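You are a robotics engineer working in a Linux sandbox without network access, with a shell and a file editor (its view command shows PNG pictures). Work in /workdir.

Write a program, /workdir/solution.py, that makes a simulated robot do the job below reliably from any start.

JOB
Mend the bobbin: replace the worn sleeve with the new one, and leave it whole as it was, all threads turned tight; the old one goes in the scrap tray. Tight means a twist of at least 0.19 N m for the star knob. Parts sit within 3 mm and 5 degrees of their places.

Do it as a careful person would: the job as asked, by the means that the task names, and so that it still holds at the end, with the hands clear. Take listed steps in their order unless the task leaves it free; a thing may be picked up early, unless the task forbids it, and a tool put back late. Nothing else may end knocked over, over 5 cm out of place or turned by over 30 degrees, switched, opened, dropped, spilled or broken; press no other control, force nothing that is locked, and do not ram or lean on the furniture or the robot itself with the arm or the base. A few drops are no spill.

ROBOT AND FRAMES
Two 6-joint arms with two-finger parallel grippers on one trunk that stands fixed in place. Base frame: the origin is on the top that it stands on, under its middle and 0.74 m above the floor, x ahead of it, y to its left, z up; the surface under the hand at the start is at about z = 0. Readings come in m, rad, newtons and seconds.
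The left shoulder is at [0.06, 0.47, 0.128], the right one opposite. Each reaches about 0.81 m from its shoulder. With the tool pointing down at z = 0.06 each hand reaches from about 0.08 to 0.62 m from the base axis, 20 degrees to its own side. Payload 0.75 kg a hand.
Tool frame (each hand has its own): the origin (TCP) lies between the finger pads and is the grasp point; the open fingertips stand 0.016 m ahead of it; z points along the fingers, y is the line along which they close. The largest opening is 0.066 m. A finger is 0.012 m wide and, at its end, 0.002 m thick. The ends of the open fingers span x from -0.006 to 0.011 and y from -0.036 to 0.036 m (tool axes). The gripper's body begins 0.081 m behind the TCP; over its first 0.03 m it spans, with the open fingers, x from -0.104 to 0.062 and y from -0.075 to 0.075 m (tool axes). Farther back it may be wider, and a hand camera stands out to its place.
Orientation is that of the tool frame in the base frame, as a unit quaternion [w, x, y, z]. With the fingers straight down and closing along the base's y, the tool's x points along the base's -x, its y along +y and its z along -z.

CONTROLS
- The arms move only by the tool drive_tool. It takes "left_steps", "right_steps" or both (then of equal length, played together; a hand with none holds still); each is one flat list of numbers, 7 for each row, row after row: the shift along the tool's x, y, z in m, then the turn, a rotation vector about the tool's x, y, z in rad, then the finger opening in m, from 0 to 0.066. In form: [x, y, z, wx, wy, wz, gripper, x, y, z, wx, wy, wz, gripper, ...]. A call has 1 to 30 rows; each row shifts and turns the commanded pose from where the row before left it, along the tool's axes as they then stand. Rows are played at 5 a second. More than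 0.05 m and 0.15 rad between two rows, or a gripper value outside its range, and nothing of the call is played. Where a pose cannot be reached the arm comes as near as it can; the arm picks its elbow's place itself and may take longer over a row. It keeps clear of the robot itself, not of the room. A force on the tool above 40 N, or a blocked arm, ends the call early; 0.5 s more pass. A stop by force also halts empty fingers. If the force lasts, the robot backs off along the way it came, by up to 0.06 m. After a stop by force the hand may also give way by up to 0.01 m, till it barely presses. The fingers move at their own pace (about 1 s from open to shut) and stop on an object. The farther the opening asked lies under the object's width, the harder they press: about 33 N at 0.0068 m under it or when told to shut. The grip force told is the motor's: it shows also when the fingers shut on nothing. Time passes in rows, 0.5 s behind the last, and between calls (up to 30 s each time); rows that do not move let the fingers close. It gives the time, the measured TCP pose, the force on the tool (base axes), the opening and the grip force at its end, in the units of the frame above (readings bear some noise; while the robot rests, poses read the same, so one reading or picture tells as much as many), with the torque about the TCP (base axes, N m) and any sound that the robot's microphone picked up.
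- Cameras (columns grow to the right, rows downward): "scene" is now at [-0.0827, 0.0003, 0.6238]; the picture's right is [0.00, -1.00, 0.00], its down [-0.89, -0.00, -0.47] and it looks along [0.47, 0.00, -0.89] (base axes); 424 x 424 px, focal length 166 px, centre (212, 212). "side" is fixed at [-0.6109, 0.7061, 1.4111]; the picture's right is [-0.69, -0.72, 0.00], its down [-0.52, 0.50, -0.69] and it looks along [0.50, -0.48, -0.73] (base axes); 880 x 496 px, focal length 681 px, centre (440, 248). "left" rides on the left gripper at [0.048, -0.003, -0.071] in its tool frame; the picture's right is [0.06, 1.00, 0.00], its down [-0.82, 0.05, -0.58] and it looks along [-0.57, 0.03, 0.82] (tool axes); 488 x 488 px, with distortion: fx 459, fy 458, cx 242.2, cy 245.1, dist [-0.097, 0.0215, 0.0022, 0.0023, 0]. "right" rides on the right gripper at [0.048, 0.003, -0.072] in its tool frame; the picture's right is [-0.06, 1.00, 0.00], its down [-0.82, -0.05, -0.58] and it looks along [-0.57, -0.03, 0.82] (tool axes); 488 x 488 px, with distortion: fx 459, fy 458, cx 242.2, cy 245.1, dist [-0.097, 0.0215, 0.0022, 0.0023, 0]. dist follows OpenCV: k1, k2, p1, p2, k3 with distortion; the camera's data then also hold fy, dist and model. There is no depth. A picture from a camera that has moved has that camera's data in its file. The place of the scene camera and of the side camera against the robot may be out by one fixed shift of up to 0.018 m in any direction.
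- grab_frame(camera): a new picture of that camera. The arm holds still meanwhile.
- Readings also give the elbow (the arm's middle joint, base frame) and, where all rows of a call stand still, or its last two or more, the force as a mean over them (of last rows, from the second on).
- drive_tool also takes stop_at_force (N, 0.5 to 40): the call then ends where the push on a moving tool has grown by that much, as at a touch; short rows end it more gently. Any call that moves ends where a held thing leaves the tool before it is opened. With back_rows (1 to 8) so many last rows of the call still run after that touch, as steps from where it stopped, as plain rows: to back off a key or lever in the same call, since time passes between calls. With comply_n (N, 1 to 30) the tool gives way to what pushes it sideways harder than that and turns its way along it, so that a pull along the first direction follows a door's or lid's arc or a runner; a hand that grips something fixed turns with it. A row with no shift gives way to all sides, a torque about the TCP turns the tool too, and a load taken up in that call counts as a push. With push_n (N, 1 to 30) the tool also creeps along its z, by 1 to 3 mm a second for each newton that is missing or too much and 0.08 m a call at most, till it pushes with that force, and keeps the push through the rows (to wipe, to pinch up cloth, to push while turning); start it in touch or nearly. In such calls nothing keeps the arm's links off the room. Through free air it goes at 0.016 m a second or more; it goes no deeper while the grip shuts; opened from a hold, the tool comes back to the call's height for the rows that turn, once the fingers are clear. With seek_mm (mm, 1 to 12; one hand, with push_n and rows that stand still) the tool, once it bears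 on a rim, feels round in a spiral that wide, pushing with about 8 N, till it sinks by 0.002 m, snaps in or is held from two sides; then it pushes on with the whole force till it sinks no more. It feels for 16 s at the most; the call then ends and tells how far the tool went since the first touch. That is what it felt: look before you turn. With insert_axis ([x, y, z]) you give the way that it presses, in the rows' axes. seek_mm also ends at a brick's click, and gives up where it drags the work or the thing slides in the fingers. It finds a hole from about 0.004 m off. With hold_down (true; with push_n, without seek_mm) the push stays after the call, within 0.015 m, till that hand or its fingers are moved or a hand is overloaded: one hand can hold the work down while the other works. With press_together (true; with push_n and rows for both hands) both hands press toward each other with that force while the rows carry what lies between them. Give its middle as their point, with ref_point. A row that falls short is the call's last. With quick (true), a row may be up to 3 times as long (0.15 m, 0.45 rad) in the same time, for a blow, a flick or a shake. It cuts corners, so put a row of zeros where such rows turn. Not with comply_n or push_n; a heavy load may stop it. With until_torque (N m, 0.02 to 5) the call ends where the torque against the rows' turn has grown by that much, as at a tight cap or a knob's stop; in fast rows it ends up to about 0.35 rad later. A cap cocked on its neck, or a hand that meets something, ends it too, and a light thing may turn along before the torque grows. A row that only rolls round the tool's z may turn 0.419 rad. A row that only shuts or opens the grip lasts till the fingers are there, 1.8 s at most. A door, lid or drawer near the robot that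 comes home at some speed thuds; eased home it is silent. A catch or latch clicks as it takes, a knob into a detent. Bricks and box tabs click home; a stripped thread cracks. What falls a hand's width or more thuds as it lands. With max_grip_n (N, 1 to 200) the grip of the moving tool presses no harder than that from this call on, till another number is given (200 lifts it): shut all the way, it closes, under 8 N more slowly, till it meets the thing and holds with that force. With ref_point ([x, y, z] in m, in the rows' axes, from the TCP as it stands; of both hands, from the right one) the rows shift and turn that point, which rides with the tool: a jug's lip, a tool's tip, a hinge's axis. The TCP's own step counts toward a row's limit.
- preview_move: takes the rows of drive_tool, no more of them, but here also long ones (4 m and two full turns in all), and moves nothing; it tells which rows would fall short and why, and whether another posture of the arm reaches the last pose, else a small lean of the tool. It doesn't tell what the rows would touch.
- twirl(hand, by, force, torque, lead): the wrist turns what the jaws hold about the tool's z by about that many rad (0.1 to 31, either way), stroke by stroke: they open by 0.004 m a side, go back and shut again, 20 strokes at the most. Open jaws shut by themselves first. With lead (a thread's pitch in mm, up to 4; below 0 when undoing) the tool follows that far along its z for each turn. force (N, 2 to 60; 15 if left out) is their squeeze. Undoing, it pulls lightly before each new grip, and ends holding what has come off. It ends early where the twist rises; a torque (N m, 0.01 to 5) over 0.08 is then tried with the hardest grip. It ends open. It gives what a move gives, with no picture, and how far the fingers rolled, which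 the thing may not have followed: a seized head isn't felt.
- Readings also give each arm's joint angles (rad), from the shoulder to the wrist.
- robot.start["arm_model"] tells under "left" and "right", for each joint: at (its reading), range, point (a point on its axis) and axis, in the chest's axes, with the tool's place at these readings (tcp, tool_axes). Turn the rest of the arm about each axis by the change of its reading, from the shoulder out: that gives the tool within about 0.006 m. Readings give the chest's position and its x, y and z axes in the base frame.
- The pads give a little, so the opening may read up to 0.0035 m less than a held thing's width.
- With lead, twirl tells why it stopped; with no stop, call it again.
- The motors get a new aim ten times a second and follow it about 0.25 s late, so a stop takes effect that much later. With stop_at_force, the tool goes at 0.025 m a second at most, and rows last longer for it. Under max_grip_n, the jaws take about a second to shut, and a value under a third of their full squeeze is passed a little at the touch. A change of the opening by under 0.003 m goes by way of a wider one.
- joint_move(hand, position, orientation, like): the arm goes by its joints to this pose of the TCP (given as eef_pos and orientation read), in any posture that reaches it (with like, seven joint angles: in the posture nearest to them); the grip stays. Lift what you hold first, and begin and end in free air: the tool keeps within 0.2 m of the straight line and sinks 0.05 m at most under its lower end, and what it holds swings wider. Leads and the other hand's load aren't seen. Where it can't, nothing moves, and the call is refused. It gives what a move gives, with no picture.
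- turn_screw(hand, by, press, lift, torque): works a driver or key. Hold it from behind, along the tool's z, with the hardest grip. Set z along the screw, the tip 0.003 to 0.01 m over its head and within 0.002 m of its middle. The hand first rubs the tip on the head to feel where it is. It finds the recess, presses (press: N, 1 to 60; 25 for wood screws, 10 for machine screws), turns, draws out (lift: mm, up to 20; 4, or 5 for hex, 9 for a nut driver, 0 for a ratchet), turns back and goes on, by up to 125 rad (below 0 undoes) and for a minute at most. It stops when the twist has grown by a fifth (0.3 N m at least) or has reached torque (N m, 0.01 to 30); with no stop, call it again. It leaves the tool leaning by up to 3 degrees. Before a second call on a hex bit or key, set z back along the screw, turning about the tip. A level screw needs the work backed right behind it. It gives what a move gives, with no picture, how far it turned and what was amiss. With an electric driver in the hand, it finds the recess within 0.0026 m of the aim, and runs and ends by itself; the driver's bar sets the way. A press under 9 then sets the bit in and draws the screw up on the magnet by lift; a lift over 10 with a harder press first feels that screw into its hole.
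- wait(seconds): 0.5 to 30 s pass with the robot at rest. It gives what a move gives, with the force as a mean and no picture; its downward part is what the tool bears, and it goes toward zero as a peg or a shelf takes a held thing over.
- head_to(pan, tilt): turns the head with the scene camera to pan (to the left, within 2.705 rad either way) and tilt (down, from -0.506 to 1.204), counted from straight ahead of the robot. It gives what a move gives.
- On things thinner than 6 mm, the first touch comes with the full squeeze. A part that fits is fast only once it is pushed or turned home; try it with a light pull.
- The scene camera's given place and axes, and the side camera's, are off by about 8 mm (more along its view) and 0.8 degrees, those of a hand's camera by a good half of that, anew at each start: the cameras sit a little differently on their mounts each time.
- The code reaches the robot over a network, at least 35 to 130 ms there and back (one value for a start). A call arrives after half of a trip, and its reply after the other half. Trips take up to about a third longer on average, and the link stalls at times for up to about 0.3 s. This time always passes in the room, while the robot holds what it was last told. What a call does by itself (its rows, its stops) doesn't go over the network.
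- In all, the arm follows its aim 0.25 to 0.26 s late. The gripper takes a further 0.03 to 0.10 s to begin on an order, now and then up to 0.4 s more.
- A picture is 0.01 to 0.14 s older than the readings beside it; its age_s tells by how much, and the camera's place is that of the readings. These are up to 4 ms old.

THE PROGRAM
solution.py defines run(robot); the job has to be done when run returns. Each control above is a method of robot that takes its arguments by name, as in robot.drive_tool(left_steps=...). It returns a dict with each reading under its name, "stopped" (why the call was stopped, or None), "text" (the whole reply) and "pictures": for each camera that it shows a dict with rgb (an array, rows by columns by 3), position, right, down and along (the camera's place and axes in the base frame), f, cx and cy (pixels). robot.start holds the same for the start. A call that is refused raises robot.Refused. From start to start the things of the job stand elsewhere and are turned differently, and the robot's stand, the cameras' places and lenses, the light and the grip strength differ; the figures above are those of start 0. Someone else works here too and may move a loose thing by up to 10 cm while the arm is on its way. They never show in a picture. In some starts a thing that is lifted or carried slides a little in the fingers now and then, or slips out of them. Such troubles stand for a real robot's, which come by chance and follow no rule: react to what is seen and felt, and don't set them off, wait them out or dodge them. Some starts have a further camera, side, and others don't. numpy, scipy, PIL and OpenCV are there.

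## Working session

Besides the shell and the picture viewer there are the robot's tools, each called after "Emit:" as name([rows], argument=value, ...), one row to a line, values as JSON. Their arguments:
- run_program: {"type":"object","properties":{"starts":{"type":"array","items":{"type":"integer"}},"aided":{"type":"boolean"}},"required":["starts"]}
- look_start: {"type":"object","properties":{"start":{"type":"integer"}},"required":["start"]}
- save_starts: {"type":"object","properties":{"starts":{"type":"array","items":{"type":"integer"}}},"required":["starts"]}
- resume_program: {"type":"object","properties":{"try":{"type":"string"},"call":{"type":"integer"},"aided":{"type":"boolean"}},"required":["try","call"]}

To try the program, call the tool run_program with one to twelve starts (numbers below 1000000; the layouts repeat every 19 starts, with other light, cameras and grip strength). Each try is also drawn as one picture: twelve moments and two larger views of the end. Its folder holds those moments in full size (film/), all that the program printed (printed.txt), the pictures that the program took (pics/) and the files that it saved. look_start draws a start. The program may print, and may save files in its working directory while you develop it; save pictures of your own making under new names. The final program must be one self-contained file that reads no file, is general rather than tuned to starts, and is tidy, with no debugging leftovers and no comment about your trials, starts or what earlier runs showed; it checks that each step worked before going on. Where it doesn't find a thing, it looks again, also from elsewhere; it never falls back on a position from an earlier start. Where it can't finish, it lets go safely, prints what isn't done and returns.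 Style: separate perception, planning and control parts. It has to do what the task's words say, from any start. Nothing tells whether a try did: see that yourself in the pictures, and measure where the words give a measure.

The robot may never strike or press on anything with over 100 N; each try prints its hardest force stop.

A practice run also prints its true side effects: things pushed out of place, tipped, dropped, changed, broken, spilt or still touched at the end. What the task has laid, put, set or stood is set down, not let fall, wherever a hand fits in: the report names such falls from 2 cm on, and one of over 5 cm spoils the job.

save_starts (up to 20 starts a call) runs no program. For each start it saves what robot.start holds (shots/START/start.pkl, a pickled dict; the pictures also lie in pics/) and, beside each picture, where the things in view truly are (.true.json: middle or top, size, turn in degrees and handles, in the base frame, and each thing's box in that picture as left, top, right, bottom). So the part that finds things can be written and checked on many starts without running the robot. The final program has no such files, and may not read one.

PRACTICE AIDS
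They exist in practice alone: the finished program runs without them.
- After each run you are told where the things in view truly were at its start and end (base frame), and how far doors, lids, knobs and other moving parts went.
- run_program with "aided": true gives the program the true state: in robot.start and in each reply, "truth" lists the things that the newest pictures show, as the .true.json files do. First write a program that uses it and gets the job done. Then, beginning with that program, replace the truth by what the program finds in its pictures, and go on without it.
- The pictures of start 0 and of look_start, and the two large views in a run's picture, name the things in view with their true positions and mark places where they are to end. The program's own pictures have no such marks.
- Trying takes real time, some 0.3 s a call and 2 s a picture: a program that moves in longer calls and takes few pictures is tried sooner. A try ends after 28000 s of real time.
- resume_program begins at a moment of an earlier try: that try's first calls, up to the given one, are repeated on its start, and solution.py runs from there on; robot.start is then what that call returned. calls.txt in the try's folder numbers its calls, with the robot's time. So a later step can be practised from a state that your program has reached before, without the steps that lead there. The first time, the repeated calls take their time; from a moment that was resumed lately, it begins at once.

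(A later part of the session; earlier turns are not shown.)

```bash
cd /workdir/dev/parts; cat p0_base.py p1_vision.py
```

```text
"""Mends the sanding bobbin: knob off, worn sleeve into the tray, new sleeve on, knob tight.

Perception fits the parts' outlines to the pictures and keeps one Kalman estimate of the parts
and of the arms' own errors. Planning picks postures and ways that keep clear of the room.
Control drives the soft joints. The job ties them together and checks every step.
"""
from types import SimpleNamespace

import cv2
import numpy as np
from scipy.spatial.transform import Rotation

HANDS = ('left', 'right')
UP = np.array([0.0, 0.0, 1.0])
WIDE_OPEN = 0.066

# Sizes in metres. Each thing's frame lies in the middle of its underside, z up.
PLATE = (0.0509, 0.0661, 0.0115)
COLLAR_R, COLLAR_TOP = 0.0293, 0.030
DRUM_R, DRUM_TOP = 0.025, 0.119
STUD_R, STUD_TOP = 0.004, 0.133
PITCH = 0.0015
SLEEVE_R, BORE_R, SLEEVE_H = 0.0275, 0.0255, 0.088
FLANGE_R, FLANGE_H = 0.0269, 0.0031
STAR_R, STAR_LOBE, STAR_FOOT, STAR_EDGE, KNOB_H = 0.0198, 0.0018, 0.0179, 0.0294, 0.0321
TRAY, TRAY_FLOOR = (0.060, 0.075, 0.035), 0.004
LEAFLET_HALF, LEAFLET_DEPTH, LEAFLET_LEAN, LEAFLET_H = 0.21, 0.193, 0.125, 0.265


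class Trouble(Exception):
    """A step did not work out."""


# =================================================================================================
# Geometry
# =================================================================================================

def frame(turn=np.eye(3), place=(0, 0, 0)):
    pose = np.eye(4)
    pose[:3, :3], pose[:3, 3] = turn, place
    return pose


def shift(x=0.0, y=0.0, z=0.0):
    return frame(place=(x, y, z))


def rot(vector):
    return cv2.Rodrigues(np.asarray(vector, float))[0]


def rotvec(matrix):
    return Rotation.from_matrix(matrix).as_rotvec()


def spin(angle):
    return frame(rot(UP * angle))


def twist(six):
    return frame(rot(six[3:]), six[:3])


def inv(pose):
    return frame(pose[:3, :3].T, -pose[:3, :3].T @ pose[:3, 3])


def apply(pose, points):
    return points @ pose[:3, :3].T + pose[:3, 3]


def adjoint(pose):
    turn = pose[:3, :3]
    return np.block([[turn, np.cross(pose[:3, 3], turn.T).T], [np.zeros((3, 3)), turn]])


def unit(vectors):
    return vectors / np.maximum(np.linalg.norm(vectors, axis=-1, keepdims=True), 1e-12)


def circle(count):
    angle = np.arange(count) * 2 * np.pi / count
    return np.stack([np.cos(angle), np.sin(angle), 0 * angle], 1)


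def lean(pose):
    """The angle between a frame's z axis and its parent's."""
    return np.arccos(np.clip(pose[2, 2], -1, 1))


def heading(pose):
    return np.arctan2(pose[1, 0], pose[0, 0])


def headed(pose, angle):
    """The pose turned about its own z axis so that its x axis heads this way in the room."""
    return pose @ spin(angle - heading(pose))


def wrap(angle):
    return (angle + np.pi) % (2 * np.pi) - np.pi


def axes_frame(columns, place):
    u, _, vt = np.linalg.svd(np.array(columns, float).T)
    return frame(u @ vt, place)


class Chain:
    """The kinematics of one arm."""

    def __init__(self, start, hand):
        model = start['arm_model'][hand]
        chest = axes_frame(start['chest axes'], start['chest position'])
        self.moving = [i for i, (low, high) in enumerate(model['range']) if high > low]
        self.start = np.array(model['at'])[self.moving]
        self.low, self.high = np.array(model['range'])[self.moving].T
        self.points = apply(chest, np.array(model['point'])[self.moving])
        self.axes = unit(np.array(model['axis'])[self.moving] @ chest[:3, :3].T)
        self.start_tool = chest @ axes_frame(model['tool_axes'], model['tcp'])
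        self.shoulder = self.points[1]

    def links(self, joints):
        """The tool's pose, and a point and the direction of each joint's axis."""
        pose, points, axes = np.eye(4), [], []
        for point, axis, angle in zip(self.points, self.axes, joints - self.start):
            points.append(apply(pose, point))
            axes.append(pose[:3, :3] @ axis)
            turn = rot(axis * angle)
            pose = pose @ frame(turn, point - turn @ point)
        return pose @ self.start_tool, np.array(points), np.array(axes)

    def tool(self, joints):
        return self.links(joints)[0]

    def solve(self, goal, seed):
        """The joint angles near the seed that put the tool at the goal, or None."""
        joints = np.array(seed, float)
        for _ in range(30):
            pose, points, axes = self.links(joints)
            miss = np.r_[goal[:3, 3] - pose[:3, 3], rotvec(goal[:3, :3] @ pose[:3, :3].T)]
            if np.abs(miss).max() < 3e-5:
                return joints
            rates = np.vstack([np.cross(axes, pose[:3, 3] - points).T, axes.T])
            step = np.linalg.solve(rates.T @ rates + 1e-5 * np.eye(6), rates.T @ miss)
            joints = joints + step * min(1, 0.5 / np.abs(step).max())
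        return None

    def margin(self, joints):
        """How far a posture is from the joints' ends and from a stretched elbow or wrist."""
        _, points, _ = self.links(joints)
        upper, fore = unit(points[2] - points[1]), unit(points[4] - points[2])
        bend = np.arccos(np.clip(upper @ fore, -1, 1))
        return min((joints - self.low).min(), (self.high - joints).min(), bend - 0.3,
                   joints[4] - 0.15)


# =================================================================================================
# Perception: pictures, outlines and the fit between them
# =================================================================================================

# The kinds of edge, named after the colour inside, and how red, green and blue change outwards.
BLUE, DARK, RED, TAN, YELLOW, LIGHT, ANY, UNSEEN = 0, 1, 2, 3, 4, 5, 6, -1
CONTRAST = np.array([[1, 0, -1], [0.5, 0.5, 0.5], [-1.4, 1, 0.4], [-1, 0, 1], [-0.5, -0.5, 1],
                     [-0.5, -0.5, -0.5], [0, 0, 0]], np.float32)

# One finger in the tool frame: the corners of its tip and the edges that run back from them.
FINGER_TIP = np.array([[-0.0007, 0, 0.016], [0.0092, 0, 0.016], [0.0092, 0.002, 0.016]])
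FINGER_EDGE = np.array([[-0.361, 0.1, -1], [0.2, 0.434, -1]])


class View:
    """A picture, freed of lens distortion and colour cast."""

    def __init__(self, picture, camera):
        self.camera = camera
        self.focal = np.array([picture['f'], picture.get('fy', picture['f'])], float)
        self.centre = np.array([picture['cx'], picture['cy']], float)
        self.given = axes_frame([picture[k] for k in ('right', 'down', 'along')], picture['position'])
        self.raw = np.asarray(picture['rgb']).astype(np.float32)
        self.size = np.array(self.raw.shape[1::-1])
        if 'dist' in picture:
            lens = np.eye(3)
            lens[[0, 1], [0, 1]], lens[:2, 2] = self.focal, self.centre
            maps = cv2.initUndistortRectifyMap(lens, np.array(picture['dist'], float), None, lens,
                                               tuple(self.size.tolist()), cv2.CV_32FC1)
            self.raw = cv2.remap(self.raw, *maps, cv2.INTER_CUBIC, borderMode=cv2.BORDER_REPLICATE)
        light = self.raw.mean(2)
        self.balance(np.median(self.raw[light >= np.percentile(light, 55)], 0))
        self.hidden = np.zeros(light.shape, np.uint8)

    def balance(self, neutral):
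        self.rgb = cv2.GaussianBlur(self.raw / np.maximum(neutral, 1).astype(np.float32), (0, 0), 0.7)

    def project(self, points):
        return points[..., :2] / np.maximum(points[..., 2:], 1e-3) * self.focal + self.centre

    def sample(self, image, pixels):
        """The image's values at the pixels, and zero outside it."""
        whole = np.round(pixels).astype(int)
        inside = ((whole >= 2) & (whole < self.size - 2)).all(-1)
        whole = np.clip(whole, 0, self.size - 1)
        return (image[whole[..., 1], whole[..., 0]].T * inside.T).T

    def usable(self, pixels):
        return self.sample(self.hidden == 0, pixels)

    def hide_fingers(self, tool, opening):
        """Masks the camera's own fingers; tool is the tool's pose in the camera's frame."""
        self.hidden[:] = 0
        for side in (-1, 1):
            tip = (FINGER_TIP + [0, opening / 2, 0]) * [1, side, 1]
            back = tip[::2] + FINGER_EDGE * [1, side, 1] * [[0.095], [0.065]]
            corners = self.project(apply(tool, np.vstack([tip, back[::-1]])))
            cv2.fillPoly(self.hidden, [np.round(corners).astype(np.int32)], 1)
        self.hidden = cv2.dilate(self.hidden, np.ones((11, 11), np.uint8))


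class Outline:
    """Samples of the edges of one thing as seen from an eye, and the tubes that it fills."""

    def __init__(self, eye):
        self.eye, self.edges, self.tubes = eye, [], []

    def add(self, points, along, outward, kind):
        self.edges.append((points, np.broadcast_to(along, points.shape),
                           np.broadcast_to(outward, points.shape), np.broadcast_to(kind, len(points))))

    def corner(self, points, along, face_a, face_b, kind, crease=UNSEEN):
        """An edge between two faces: a contour where one of them shows, a crease where both do."""
        shown = sum(((self.eye - points) * face).sum(1) > 0 for face in (face_a, face_b))
        self.add(points, along, face_a + face_b, np.array([UNSEEN, kind, crease])[shown])

    def ring(self, radius, z, up, kind, crease=UNSEEN, count=48, inner=False):
        ray = circle(count)
        self.corner(ray * radius + UP * z, np.cross(UP, ray), -ray if inner else ray, UP * up, kind, crease)

    def sides(self, radius, low, high, kind, count):
        distance = np.hypot(*self.eye[:2])
        heights = low + (high - low) * (np.arange(count) + 0.5) / count
        for side in (-1, 1):
            angle = np.arctan2(self.eye[1], self.eye[0]) + side * np.arccos(min(1, radius / distance))
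            ray = np.array([np.cos(angle), np.sin(angle), 0])
            self.add(ray * radius + heights[:, None] * UP, UP, ray,
                     kind if distance > 1.1 * radius else UNSEEN)

    def rectangle(self, half_x, half_y, z, up, kind, count):
        for outward in circle(4):
            along = np.cross(UP, outward)
            spread = np.linspace(-0.92, 0.92, count)[:, None]
            self.corner((outward + along * spread) * [half_x, half_y, 0] + UP * z, along, outward,
                        UP * up, kind)

    def tube(self, radius, low, high, bore=0.0, middle=(0, 0)):
        self.tubes.append((radius - 3e-4, bore + 3e-4 if bore else 0, low, high, np.r_[middle, 0]))

    def hides(self, points):
        """Which of the points lie behind this thing."""
        hit = np.zeros(len(points), bool)
        way = points - self.eye
        rise = np.where(abs(way[:, 2]) < 1e-9, 1e-9, way[:, 2])
        for radius, bore, low, high, middle in self.tubes:
            eye = self.eye - middle
            ends = np.sort([(low - eye[2]) / rise, (high - eye[2]) / rise], 0).clip(0, 1)
            closest = (-(way[:, :2] @ eye[:2]) / np.maximum((way[:, :2] ** 2).sum(1), 1e-12)).clip(*ends)
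            off = np.linalg.norm(eye[:2] + np.vstack([closest, ends])[..., None] * way[:, :2], axis=2)
            hit |= (ends[0] < ends[1]) & (off[0] < radius) & (off[1:].max(0) > bore)
        return hit


def draw_stand(shape):
    shape.rectangle(*PLATE, 1, BLUE, 26)
    shape.ring(COLLAR_R, COLLAR_TOP - 0.0025, 1, ANY, ANY, 40)
    shape.sides(DRUM_R, COLLAR_TOP, DRUM_TOP - 0.003, DARK, 22)
    shape.ring(DRUM_R, DRUM_TOP - 0.001, 1, DARK, count=40)
    shape.sides(STUD_R, DRUM_TOP, STUD_TOP - 0.001, ANY, 5)
    shape.tube(COLLAR_R, COLLAR_TOP - 0.006, COLLAR_TOP - 0.003)
    shape.tube(DRUM_R, COLLAR_TOP, DRUM_TOP - 0.002)
    shape.tube(STUD_R, DRUM_TOP, STUD_TOP)


def draw_sleeve(shape, kind):
    shape.sides(SLEEVE_R, 0, SLEEVE_H, kind, 22)
    for z, up in ((0, -1), (SLEEVE_H, 1)):
        shape.ring(SLEEVE_R, z, up, ANY if up > 0 else kind, ANY if kind == RED else UNSEEN)
        shape.ring(BORE_R, z, up, ANY, LIGHT, inner=True)
    shape.tube(SLEEVE_R, 2e-4, SLEEVE_H - 2e-4, BORE_R)


def draw_knob(shape):
    shape.ring(FLANGE_R, FLANGE_H, 1, ANY, count=60)
    shape.ring(FLANGE_R, 0, -1, ANY, count=60)
    ray = circle(72)
    angle = np.arctan2(ray[:, 1:2], ray[:, :1])
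    radius = STAR_R + STAR_LOBE * np.cos(6 * angle)
    along = unit(np.cross(UP, ray) * radius - ray * 6 * STAR_LOBE * np.sin(6 * angle))
    outward = np.cross(along, UP)
    bevel = unit(outward + UP)
    shape.corner(ray * radius + UP * STAR_FOOT, along, outward, -UP, DARK)
    shape.corner(ray * radius + UP * STAR_EDGE, along, outward, bevel, DARK)
    shape.corner(ray * radius * 0.857 + UP * KNOB_H, along, bevel, UP, DARK)
    shape.tube(FLANGE_R, 0, FLANGE_H)
    shape.tube(STAR_R - STAR_LOBE, STAR_FOOT, STAR_EDGE)
    for lobe in circle(6):
        shape.tube(0.0063, STAR_FOOT, STAR_EDGE, middle=lobe[:2] * (STAR_R + STAR_LOBE - 0.0063))


def draw_tray(shape):
    shape.rectangle(*TRAY, 1, YELLOW, 26)
    shape.rectangle(*TRAY[:2], 0, -1, YELLOW, 26)


def draw_fingers(shape, opening):
    for side in (-1, 1):
        near, far, rear = (FINGER_TIP + [0, opening / 2, 0]) * [1, side, 1]
        inner, outer = FINGER_EDGE * [1, side, 1]
        for first, span, outward, count in ((near, inner * 0.045, (-1, -side, 0), 24),
                                            (far, near - far, (0, -side, 1), 12),
                                            (rear, outer * 0.018, (1, 0.2 * side, 0.3), 16)):
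            part = (np.arange(count)[:, None] + 0.7) / (count + 0.4)
            shape.add(first + part * span, unit(span), np.array(outward, float), DARK)


DRAWINGS = {'stand': draw_stand, 'knob': draw_knob, 'tray': draw_tray,
            'worn': lambda shape: draw_sleeve(shape, TAN), 'new': lambda shape: draw_sleeve(shape, RED)}


class Matcher:
    """Fits the outlines of some things to the edges in a view.

    things maps a name to its pose in the camera's frame and its drawing. Those in names are
    fitted, each by a small twist in its own frame; the others only hide what is behind them.
    The twists are basis @ u, where u has a unit normal prior.
    """

    def __init__(self, view, things, names, basis):
        self.view, self.things, self.names, self.basis = view, things, names, basis

    def predict(self, u):
        """The visible samples: pixel, outward normal, kind, owner, and pixels moved per unit of u."""
        twists = dict(zip(self.names, (self.basis @ u).reshape(-1, 6)))
        shapes = {}
        for name, (pose, draw) in self.things.items():
            pose = pose @ twist(twists[name]) if name in twists else pose
            shapes[name] = pose, Outline(inv(pose)[:3, 3])
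            draw(shapes[name][1])
        parts = []
        for index, name in enumerate(self.names):
            pose, shape = shapes[name]
            local, along, outward, kind = (np.concatenate(column) for column in zip(*shape.edges))
            points, probes = apply(pose, local), apply(pose, local + outward * 2e-4)
            pixel = self.view.project(points)
            normal = unit(self.view.project(apply(pose, local + along * 1e-4)) - pixel)[:, ::-1] * [1, -1]
            normal *= np.where(((self.view.project(probes) - pixel) * normal).sum(1) < 0, -1, 1)[:, None]
            seen = (kind != UNSEEN) & (points[:, 2] > 0.02) & self.view.usable(pixel)
            for other_pose, other in shapes.values():
                seen[seen] = ~other.hides(apply(inv(other_pose), probes[seen]))
            local, points, normal = local[seen], points[seen], normal[seen]
            slope = normal * self.view.focal / points[:, 2:]
            slope = np.c_[slope, -(slope * points[:, :2]).sum(1) / points[:, 2]] @ pose[:3, :3]
            rates = np.c_[slope, np.cross(local, slope)] @ self.basis[6 * index:6 * index + 6]
            parts.append((pixel[seen], normal, kind[seen], np.full(seen.sum(), index), rates))
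        fields = (np.concatenate(column) for column in zip(*parts))
        return SimpleNamespace(**dict(zip(('pixel', 'normal', 'kind', 'owner', 'rates'), fields)))

    def edges_across(self, samples, reach):
        """Along each sample's normal: the place and strength of the best edges of its kind."""
        steps = np.arange(-reach - 2, reach + 3)
        line = (samples.pixel[:, None] + samples.normal[:, None] * steps[:, None]).astype(np.float32)
        aside = (samples.normal[:, None, ::-1] * [1, -1]).astype(np.float32)
        colour = sum(cv2.remap(self.view.rgb, line + aside * k, None, cv2.INTER_LINEAR,
                               borderMode=cv2.BORDER_REPLICATE) for k in (-1, 0, 1)) / 3
        change = (colour[:, 2:] - colour[:, :-2]) / 2
        answer = np.where((samples.kind == ANY)[:, None], 0.7 * np.linalg.norm(change, axis=2),
                          np.einsum('nlc,nc->nl', change, CONTRAST[samples.kind]))
        before, here, after = answer[:, :-2], answer[:, 1:-1], answer[:, 2:]
        peak = (here > before) & (here >= after) & (here > 0.008) & self.view.usable(line[:, 2:-2])
        place = steps[2:-2] + peak * 0.5 * (before - after) / np.minimum(before - 2 * here + after, -1e-9)
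        contrast = (here / (colour[:, 2:-2].mean(2) + 0.25)) ** 2
        strength = peak * contrast / (contrast + 0.035 ** 2)
        best = np.argsort(-strength, 1)[:, :6]
        return np.take_along_axis(place, best, 1), np.take_along_axis(strength, best, 1)

    def climb(self, samples, reach, widths, prior_offset, steps):
        """Moves each trial step to the nearest best fit, under ever narrower kernels."""
        place, strength = self.edges_across(samples, reach)
        rates, grid = samples.rates, np.arange(-2 * reach, 2 * reach + 1) / 2
        rows, size = np.arange(len(rates)), rates.shape[1]
        products = (rates[:, :, None] * rates[:, None]).reshape(len(rates), -1)
        for width in widths:
            pull = strength[:, None] * np.exp(-0.5 * ((grid[:, None] - place[:, None]) / width) ** 2)
            score, target = pull.max(2), np.take_along_axis(place, pull.argmax(2), 1)
            variance = (3 * width) ** 2
            for _ in range(4):
                cell = np.round((steps @ rates.T + reach) * 2).astype(int)
                inside = (cell >= 0) & (cell < len(grid))
                cell = cell.clip(0, len(grid) - 1)
                weight = score[rows, cell] * inside
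                information = (weight @ products).reshape(-1, size, size) / variance + np.eye(size)
                drive = (weight * target[rows, cell]) @ rates / variance - prior_offset
                steps = np.linalg.solve(information, drive[..., None])[..., 0]
        merit = weight.sum(1) - ((prior_offset + steps) ** 2).sum(1)
        best = merit.argmax()
        return SimpleNamespace(u=prior_offset + steps[best], weight=weight[best], merit=merit[best],
                               information=information[best], samples=samples)

    def refine(self, u, spread):
        random, wide = np.random.default_rng(0), int(np.clip(2.5 * spread, 8, 24))
        for reach, widths, trials in ((wide, (wide / 6, 1.5), 60), (8, (1.5, 1), 60), (5, (1,), 0),
                                      (5, (0.8,), 0)):
            samples = self.predict(u)
            if len(samples.pixel) < 25:
                return None
            stiffness = samples.rates.T @ samples.rates / len(samples.rates) / (reach / 5) ** 2
            scatter = np.linalg.cholesky(np.linalg.inv(stiffness + np.eye(len(u))))
            steps = np.vstack([0 * u, random.normal(size=(trials, len(u))) @ scatter.T])
            fit = self.climb(samples, reach, widths, u, steps)
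            u = fit.u
        fit.support = fit.weight.mean()
        return fit

    def likely_shifts(self, samples, span, step=3):
        """The three shifts under which the outline best matches the blurred picture."""
        cells = int(span / step) + 1
        soft = cv2.GaussianBlur(self.view.rgb, (0, 0), 3)[::step, ::step]
        gain = (self.view.hidden[::step, ::step] == 0)[..., None] / (soft.mean(2, keepdims=True) + 0.25)
        slopes = [np.pad(np.gradient(soft, axis=axis) * gain, [(cells, cells + 1)] * 2 + [(0, 0)])
                  @ CONTRAST.T for axis in (1, 0)]
        score = np.zeros((2 * cells + 1,) * 2)
        for (x, y), normal, kind in zip(np.round(samples.pixel / step).astype(int), samples.normal,
                                        samples.kind):
            window = np.s_[y:y + len(score), x:x + len(score), kind]
            answer = normal[0] * slopes[0][window] + normal[1] * slopes[1][window]
            score += answer * np.where(answer > 0, answer, -0.3 * answer) / (answer ** 2 + 0.05 ** 2)
        shifts = []
        for _ in range(3):
            y, x = np.unravel_index(score.argmax(), score.shape)
            shifts.append(np.array([x - cells, y - cells]) * step)
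            score[max(0, y - 5):y + 6, max(0, x - 5):x + 6] = -np.inf
        return shifts

    def fit(self):
        size = self.basis.shape[1]
        samples = self.predict(np.zeros(size))
        if len(samples.pixel) < 25:
            return None
        rates, count = samples.rates, len(samples.rates)
        spread = np.percentile(np.linalg.norm(rates, axis=1), 80)
        shifts = self.likely_shifts(samples, min(3.5 * spread, 150)) if spread > 4 else []
        best = None
        for offset in shifts + [np.zeros(2)]:
            u = np.linalg.solve(rates.T @ rates + 4 * count * np.eye(size), rates.T @ (samples.normal @ offset))
            fit = self.refine(u, spread)
            if fit and (best is None or fit.merit > best.merit):
                best = fit
            if best and best.support > 0.62:
                break
        return best
```

```bash
cd /workdir/dev/parts; cat p2_belief.py p3_survey.py p4_plan.py
```

```text
# =================================================================================================
# Perception: what is believed about the arms and the things
# =================================================================================================

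def doubt(across, along, tilt, turn):
    """The covariance of a pose from deviations in metres and degrees, about its z axis and across."""
    return np.diag([across, across, along, *np.radians([tilt, tilt, turn])]) ** 2


class Belief:
    """A Kalman estimate of each arm's joint errors and of the pose of every camera and thing.

    Cameras and things hang from a parent: the room (None), a hand or another thing.
    """

    NAMES = HANDS + ('left eye', 'right eye', 'scene eye') + tuple(DRAWINGS)
    JOINT_ERROR = np.radians([1.2, 1.2, 1.5, 2.5, 2.5, 2.5])
    JOINT_DRIFT = np.radians([0.08, 0.08, 0.1, 0.15, 0.15, 0.2])

    def __init__(self, start):
        self.block = {name: np.s_[6 * i:6 * i + 6] for i, name in enumerate(self.NAMES)}
        self.cov = np.zeros((6 * len(self.NAMES),) * 2)
        self.chain = {hand: Chain(start, hand) for hand in HANDS}
        self.joints = {hand: self.chain[hand].start for hand in HANDS}
        self.error = {hand: np.zeros(6) for hand in HANDS}
        self.opening = {hand: start[hand + '_opening'] for hand in HANDS}
        self.parent, self.local, self.given_mount = {}, {}, {}
        for hand in HANDS:
            self.loosen(hand, np.diag(self.JOINT_ERROR ** 2))
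            self.given_mount[hand] = inv(self.pose(hand)) @ View(start['pictures'][hand], hand).given
            self.place(hand + ' eye', self.given_mount[hand], doubt(0.003, 0.005, 0.4, 0.4), hand)

    def pose(self, name, within=None):
        if within is not None:
            return inv(self.pose(within)) @ self.pose(name)
        if name is None:
            return np.eye(4)
        if name in HANDS:
            return self.chain[name].tool(self.joints[name] + self.error[name])
        return self.pose(self.parent[name]) @ self.local[name]

    def motion(self, name):
        """How a frame moves in the room for each component of the estimate's error."""
        rates = np.zeros((6, len(self.cov)))
        if name in HANDS:
            _, points, axes = self.chain[name].links(self.joints[name] + self.error[name])
            rates[:, self.block[name]] = np.vstack([np.cross(points, axes).T, axes.T])
        elif name is not None:
            rates = self.motion(self.parent[name])
            rates[:, self.block[name]] = adjoint(self.pose(name))
        return rates

    def sway(self, name, within):
        """The same as seen from another frame, as a twist in the frame's own axes."""
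        return adjoint(inv(self.pose(name))) @ (self.motion(name) - self.motion(within))

    def loosen(self, name, cov):
        self.cov[self.block[name], self.block[name]] += cov

    def place(self, name, pose, cov, parent=None):
        """Forgets all about a thing and starts again from a guess."""
        self.parent[name], self.local[name] = parent, pose
        self.cov[self.block[name]] = self.cov[:, self.block[name]] = 0
        self.loosen(name, cov)

    def attach(self, name, parent, cov):
        """From now on the thing moves with the parent."""
        change = np.eye(len(self.cov))
        change[self.block[name]] = self.sway(name, parent)
        self.local[name], self.parent[name] = self.pose(name, parent), parent
        self.cov = change @ self.cov @ change.T
        self.loosen(name, cov)

    def forget(self, name):
        self.parent.pop(name, None)
        self.local.pop(name, None)

    def things(self):
        return [name for name in DRAWINGS if name in self.local]

    def read_tool(self, hand, pose, seed=None):
        """Takes in where the motors say that the tool is."""
        seed = self.joints[hand] if seed is None else seed
        joints = self.chain[hand].solve(pose, seed)
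        joints = seed if joints is None else joints
        moved = np.abs(joints - self.joints[hand])
        share = np.r_[[moved[:5].max()] * 5, moved.max()].clip(0, 0.5) / 0.5
        self.loosen(hand, np.diag(self.JOINT_DRIFT ** 2 * share))
        self.joints[hand] = joints

    def correct(self, rates, expected, change, left):
        """Updates from a quantity whose covariance fell from expected to left as it moved by change."""
        gain = self.cov @ rates.T @ np.linalg.inv(expected)
        self.cov = self.cov - gain @ (expected - left) @ gain.T
        self.cov = (self.cov + self.cov.T) / 2
        step = gain @ change
        for hand in HANDS:
            self.error[hand] = self.error[hand] + step[self.block[hand]]
        for name in self.local:
            self.local[name] = self.local[name] @ twist(step[self.block[name]])

    def require(self, name, within, misfit, deviations):
        """Takes in that misfit(the thing's pose in the other frame) is about zero."""
        pose = self.pose(name, within)
        slope = np.array([misfit(pose @ twist(step)) - misfit(pose) for step in 1e-5 * np.eye(6)]).T / 1e-5
        rates = slope @ self.sway(name, within)
        expected = rates @ self.cov @ rates.T + np.diag(np.square(deviations))
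        self.correct(rates, expected, -misfit(pose), 0 * expected)

    def match(self, view, names, slack):
        """Fits the named things in the view; slack is the error of the drawing itself."""
        eye = view.camera + ' eye'
        things = {name: (self.pose(name, eye), DRAWINGS[name]) for name in self.things()}
        if view.camera in names:
            opening = self.opening[view.camera]
            things = {view.camera: (self.pose(view.camera, eye), lambda shape: draw_fingers(shape, opening))}
        elif view.camera in HANDS:
            view.hide_fingers(self.pose(view.camera, eye), self.opening[view.camera])
        rates = np.vstack([self.sway(name, eye) for name in names])
        expected = rates @ self.cov @ rates.T + np.kron(np.eye(len(names)), slack)
        basis = np.linalg.cholesky(expected)
        fit = Matcher(view, things, names, basis).fit()
        if fit:
            fit.evidence = rates, expected, basis @ fit.u, basis @ np.linalg.inv(fit.information) @ basis.T
        return fit

    def observe(self, view, *names, least=0.35, slack=doubt(2e-4, 2e-4, 0.1, 0.2)):
        """Corrects the estimate from the view. Tells whether the things were there to be seen."""
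        fit = self.match(view, names, slack)
        if fit is None or fit.support < least:
            return False
        self.correct(*fit.evidence)
        return True


# =================================================================================================
# Perception: finding things on the table
# =================================================================================================

class Survey:
    """The table as the scene camera sees it, with colours taken against the table's own."""

    def __init__(self, view, eye):
        self.view, self.eye = view, eye
        grid = np.stack(np.meshgrid(np.linspace(0.1, 0.5, 20), np.linspace(-0.25, 0.35, 30), [0]), -1)
        colours = view.sample(view.raw, self.pixels(grid.reshape(-1, 3)))
        view.balance(np.median(colours[colours.mean(1) >= np.percentile(colours.mean(1), 40)], 0))
        red, green, blue = np.log(np.maximum(view.rgb, 0.03)).transpose(2, 0, 1)
        self.light, self.blueness, self.redness = (red + green + blue) / 3, blue - red, red - green

    def pixels(self, points):
        return self.view.project(apply(inv(self.eye), points))

    def places(self, pixels, height):
        """Where the rays through the pixels meet a level plane."""
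        rays = np.c_[(pixels - self.view.centre) / self.view.focal, np.ones(len(pixels))] @ self.eye[:3, :3].T
        return self.eye[:3, 3] + rays * (height - self.eye[2, 3]) / np.minimum(rays[:, 2:], -1e-3)

    def patches(self, mask, height):
        """The places of the mask's connected patches within the arms' reach, the largest first."""
        joined = cv2.morphologyEx(mask.astype(np.uint8), cv2.MORPH_CLOSE, np.ones((3, 3), np.uint8))
        count, labels, stats, _ = cv2.connectedComponentsWithStats(joined)
        found = []
        for label in 1 + np.argsort(-stats[1:, cv2.CC_STAT_AREA]):
            if stats[label, cv2.CC_STAT_AREA] >= 12:
                places = self.places(np.argwhere(labels == label)[:, ::-1], height)
                x, y, _ = places.mean(0)
                if -0.1 < x < 0.75 and -0.75 < y < 0.56:
                    found.append(places)
        return found

    def rectangles(self, mask, size):
        """Poses for a flat rectangle of this size, its long side along y."""
        for places in self.patches(mask, size[2]):
            middle, (first, second), angle = cv2.minAreaRect(places[:, :2].astype(np.float32))
            if 0.5 < max(first, second) / size[1] / 2 < 1.5 and min(first, second) > 0.6 * size[0]:
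                yield shift(*middle) @ spin(wrap(2 * np.radians(angle + 90 * (first > second))) / 2)

    def stands(self):
        return self.rectangles(self.blueness > 0.3, PLATE)

    def trays(self):
        return self.rectangles((self.blueness < -0.35) & (self.redness < 0.2), (*TRAY[:2], 0.025))

    def red_sleeves(self):
        for places in self.patches((self.redness > 0.35) & (self.blueness < -0.25), 0.05):
            yield shift(*places.mean(0)[:2])

    def on_leaflet(self, pose, leaflet):
        """Whether what seems to stand at the pose is only drawn on the leaflet."""
        if leaflet is None:
            return False
        eye, spot = apply(inv(leaflet), np.array([self.eye[:3, 3], pose[:3, 3] + 0.03 * UP]))
        before, behind = (point @ [LEAFLET_H, 0, -LEAFLET_LEAN] for point in (eye, spot))
        crossing = eye + (spot - eye) * before / (before - behind)
        return behind > -0.003 and abs(crossing[1]) < LEAFLET_HALF

    def leaflet(self):
        """The pose of the middle of the leaflet's front foot, x pointing backwards, or None."""
        paper = (abs(self.blueness - 0.13) < 0.055) & (abs(self.redness + 0.045) < 0.035) & (self.light > -0.1)
        table = (abs(self.blueness) < 0.06) & (abs(self.redness) < 0.05)
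        wall = (abs(self.blueness - 0.2) < 0.06) & (abs(self.redness + 0.12) < 0.03)
        evidence = paper - ((table | wall) & (self.light > -0.7)).astype(np.float32)
        evidence = cv2.GaussianBlur(evidence, (0, 0), 1.0)
        patches = self.patches(paper, 0.08)
        if not patches or len(patches[0]) < 200:
            return None
        side, slope = np.array([0, LEAFLET_HALF, 0]), np.array([LEAFLET_LEAN, 0, LEAFLET_H])
        back = np.array([LEAFLET_DEPTH, 0, 0])
        across, part = np.linspace(-0.95, 0.95, 15)[:, None], np.linspace(0.1, 0.9, 7)[:, None]
        inside = np.vstack([across * side + rise * slope for rise in (0.04, 0.3, 0.6, 0.95)]
                           + [part * way + 0.95 * end for way in (slope, back) for end in (side, -side)])
        outside = np.vstack([across * side - 0.06 * back, part * back + 1.06 * side,
                             part * slope - 1.06 * side])
        best = np.r_[np.median(patches[0], 0)[:2], 0.0]
        for span in (0.24, 0.06, 0.02):
            steps, top = np.linspace(-span, span, 21), (-np.inf, best)
            places = best[:2] + np.stack(np.meshgrid(steps, steps), -1).reshape(-1, 2)
            for angle in best[2] + 3 * steps:
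                score = 0
                for points, sign in ((inside, 1), (outside, -1)):
                    pixels = self.pixels(apply(spin(angle), points) + np.c_[places, 0 * places[:, 0]][:, None])
                    score = score + sign * self.view.sample(evidence, pixels).sum(1)
                if score.max() > top[0]:
                    top = score.max(), np.r_[places[score.argmax()], angle]
            best = top[1]
        return shift(*best[:2]) @ spin(best[2])


# =================================================================================================
# Planning: postures and ways that keep clear
# =================================================================================================

FINGERS_DOWN = frame(np.diag([-1.0, 1.0, -1.0]))

# Balls (x, y, z, radius) that cover the hand, in the tool frame.
HAND_BALLS = np.array(
    [(x, side * y, z, r) for side in (-1, 1)
     for x, y, z, r in ((0.003, 0.032, 0.008, 0.009), (0, 0.036, -0.018, 0.016), (-0.006, 0.042, -0.05, 0.025))]
    + [(x, y, -0.108, 0.03) for x in (-0.078, -0.022, 0.036) for y in (-0.05, 0, 0.05)]
    + [(0.055, 0, -0.085, 0.025), (-0.045, 0, -0.145, 0.05), (0.02, 0, -0.145, 0.05)])

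# Upright cylinders (radius, height) that cover each thing.
BULK = {'stand': ((0.105, 0.016), (COLLAR_R, STUD_TOP)), 'tray': ((0.097, TRAY[2]),),
        'worn': ((SLEEVE_R, SLEEVE_H),), 'new': ((SLEEVE_R, SLEEVE_H),), 'knob': ((FLANGE_R, KNOB_H),)}


def grip_pose(height, tilt=0.0):
    """The tool in a thing's frame. A tilt brings the hand's camera over the thing's axis."""
    return shift(z=height) @ FINGERS_DOWN @ frame(rot([0, tilt, 0]))


def cylinder_distance(points, radius, height):
    gaps = np.c_[np.hypot(points[:, 0], points[:, 1]) - radius, abs(points[:, 2] - height / 2) - height / 2]
    return np.linalg.norm(gaps.clip(0), axis=1) + gaps.max(1).clip(None, 0)


class Planner:
    """Works in true joint angles, that is, with the believed errors added to the readings."""

    def __init__(self, belief):
        self.belief = belief
        self.leaflet = None
        self.mast = np.c_[np.linspace((0, 0, 0.06), belief.pose('scene eye')[:3, 3] * [1.6, 1, 0.75], 14),
                          np.full(14, 0.03)]

    def joints(self, hand):
        return self.belief.joints[hand] + self.belief.error[hand]

    def balls(self, hand, joints):
        """Balls that cover an arm and what it holds."""
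        tool, points, _ = self.belief.chain[hand].links(joints)
        links = np.vstack([np.linspace(points[2], points[k], 6) for k in (1, 4)])
        parts = [np.c_[apply(tool, HAND_BALLS[:, :3]), HAND_BALLS[:, 3]], np.c_[links, np.full(12, 0.05)]]
        for name in self.belief.things():
            if self.belief.parent[name] == hand:
                radius, height = BULK[name][0]
                rim = np.vstack([circle(8) * (radius - 0.005) + UP * z for z in (0.005, height / 2)])
                parts.append(np.c_[apply(tool @ self.belief.local[name], rim), np.full(len(rim), 0.005)])
        return np.vstack(parts)

    def room_distance(self, points, ignore=()):
        """How far the points are from the fixtures and from the things that stand about."""
        found = [cylinder_distance(points, 0.05, 0.095),
                 (np.linalg.norm(points[:, None] - self.mast[:, :3], axis=2) - self.mast[:, 3]).min(1)]
        if self.leaflet is not None:
            x, y, z = apply(inv(self.leaflet), points).T
            face = (LEAFLET_LEAN * z - LEAFLET_H * x) / np.hypot(LEAFLET_LEAN, LEAFLET_H)
            gaps = np.c_[face, abs(y) - LEAFLET_HALF, z - LEAFLET_H]
            found.append(np.maximum(gaps.max(1), np.hypot(gaps[:, 1].clip(0), gaps[:, [0, 2]].max(1).clip(0))
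                                    * (gaps.max(1) > 0)) - 0.01 + np.minimum(gaps.max(1), 0))
        for name in self.belief.things():
            if name not in ignore and self.belief.parent[name] not in HANDS:
                local = apply(inv(self.belief.pose(name)), points)
                found += [cylinder_distance(local, *size) for size in BULK[name]]
        return np.min(found, 0)

    def clearance(self, hand, joints, ignore=()):
        """The smallest gap between the arm, with its load, and anything but the table top."""
        balls = self.balls(hand, joints)
        other = HANDS[hand == 'left']
        others = self.balls(other, self.joints(other))
        gaps = [self.room_distance(balls[:, :3], ignore) - balls[:, 3],
                np.linalg.norm(balls[:, None, :3] - others[:, :3], axis=2) - balls[:, 3:] - others[:, 3]]
        own = balls[:len(HAND_BALLS)]
        for chain in self.belief.chain.values():
            foot = own[:, :3] - chain.shoulder * [1, 1, 0]
            gaps += [cylinder_distance(foot, *size) - own[:, 3] for size in ((0.105, 0.03), (0.065, 0.17))]
        if 'table' not in ignore:
            gaps.append(balls[:, 2] - balls[:, 3] + 0.01)
        return min(gap.min() for gap in gaps)

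    def posture(self, hand, goal):
        """The elbow-up joint angles for a tool pose, or None."""
        chain = self.belief.chain[hand]
        seed = np.array([0, 0.2, 1.1, 0, 1.6, 0])
        wrist, ahead = (apply(pose, -0.2 * UP) - chain.shoulder for pose in (goal, chain.tool(seed)))
        seed[0] = (np.arctan2(wrist[1], wrist[0]) - np.arctan2(ahead[1], ahead[0])) * chain.axes[0, 2]
        tool, _, axes = chain.links(seed)
        seed[5] = heading(inv(tool) @ goal) * (axes[5] @ tool[:3, 2])
        joints = chain.solve(goal, seed)
        return None if joints is None else wrap(joints)

    def line(self, hand, goal, joints=None, step=0.01):
        """Postures along the straight way to a tool pose, or None where it is out of reach."""
        chain = self.belief.chain[hand]
        path = [self.joints(hand) if joints is None else joints]
        first = chain.tool(path[0])
        way, turn = goal[:3, 3] - first[:3, 3], rotvec(first[:3, :3].T @ goal[:3, :3])
        count = int(max(np.linalg.norm(way) / step, np.linalg.norm(turn) / 0.25)) + 1
        for part in np.arange(1, count + 1) / count:
            path.append(chain.solve(frame(first[:3, :3] @ rot(turn * part), first[:3, 3] + way * part), path[-1]))
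            if path[-1] is None or (path[-1] < chain.low).any() or (path[-1] > chain.high).any():
                return None
        return path[1:]

    def ease(self, hand, poses, ignore=()):
        """Rates a run of tool poses: 1 with ample room for joints and hand, 0 with none."""
        chain, joints, worst = self.belief.chain[hand], self.posture(hand, poses[0]), np.inf
        for pose in poses:
            joints = None if joints is None else chain.solve(pose, joints)
            if joints is None:
                return -np.inf
            worst = min(worst, (chain.margin(joints) - 0.05) / 0.3, self.clearance(hand, joints, ignore) / 0.04)
        return worst

    def choose(self, hand, base, grip, heights, ignore=()):
        """The best heading for the hand to move along a frame's axis, with this grip on it."""
        options = []
        for angle in np.radians(np.arange(0, 360, 10)):
            poses = [headed(base, angle) @ shift(z=height) @ grip for height in heights]
            rating = self.ease(hand, poses, ignore)
            if rating > 0:
                effort = np.abs(self.posture(hand, poses[0]) - self.joints(hand)).sum()
                options.append((min(rating, 1) - 0.03 * effort, angle))
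        if not options:
            raise Trouble(f'the {hand} hand has no room')
        return max(options)[1]

    def free_spot(self, hand, name, grip):
        """A place on the table, near the stand and well clear of all else, to leave a thing."""
        stand, shoulder = self.belief.pose('stand')[:3, 3], self.belief.chain[hand].shoulder
        spots = np.vstack([stand * [1, 1, 0] + circle(24) * radius for radius in (0.15, 0.18, 0.21, 0.25)])
        room = self.room_distance(spots + 0.01 * UP, ('stand',))
        reach = np.linalg.norm((spots - shoulder)[:, :2], axis=1)
        scores = room.clip(None, 0.12) - 0.4 * abs(reach - 0.38) - 0.2 * np.linalg.norm(spots - stand, axis=1)
        for index in np.argsort(-scores):
            if spots[index, 0] > 0.06 and room[index] > 0.05:
                try:
                    self.choose(hand, shift(*spots[index]), grip, (0.06, 0))
                    return shift(*spots[index])
                except Trouble:
                    continue
        raise Trouble(f'there is no room for the {name}')

    def route(self, hand, goal):
        """A clear way to a posture: up as little as needed, across by the joints, and down."""
        chain, start = self.belief.chain[hand], self.joints(hand)
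        ends = [(joints, chain.tool(joints)) for joints in (start, goal)]
        need = min(0.025, *(0.8 * self.clearance(hand, joints) for joints, _ in ends))
        best = -np.inf, None
        for level in (0, 0.1, 0.14, 0.18, 0.22, 0.26, 0.3, 0.34):
            for inwards in (0, 0.06, 0.12):
                legs = []
                for joints, pose in ends:
                    rise = max(0, level - pose[2, 3])
                    back = unit((chain.shoulder - pose[:3, 3]) * [1, 1, 0]) * inwards
                    first = self.line(hand, shift(z=min(rise, 0.05)) @ pose, joints, 0.02)
                    second = first and self.line(hand, shift(*back[:2], rise) @ pose, first[-1], 0.02)
                    legs.append(second and [joints] + first + second)
                if not all(legs):
                    continue
                count = int(np.abs(legs[0][-1] - legs[1][-1]).max() / 0.08) + 2
                path = legs[0][1:] + list(np.linspace(legs[0][-1], legs[1][-1], count)[1:-1]) + legs[1][::-1]
                gap = min(self.clearance(hand, joints) for joints in path)
                if gap >= need - 0.002:
                    return path
                best = max(best, (gap, path), key=lambda option: option[0])
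        if best[0] < min(need, 0.008) - 0.002:
            raise Trouble(f'the {hand} hand has no clear way')
        return best[1]
```

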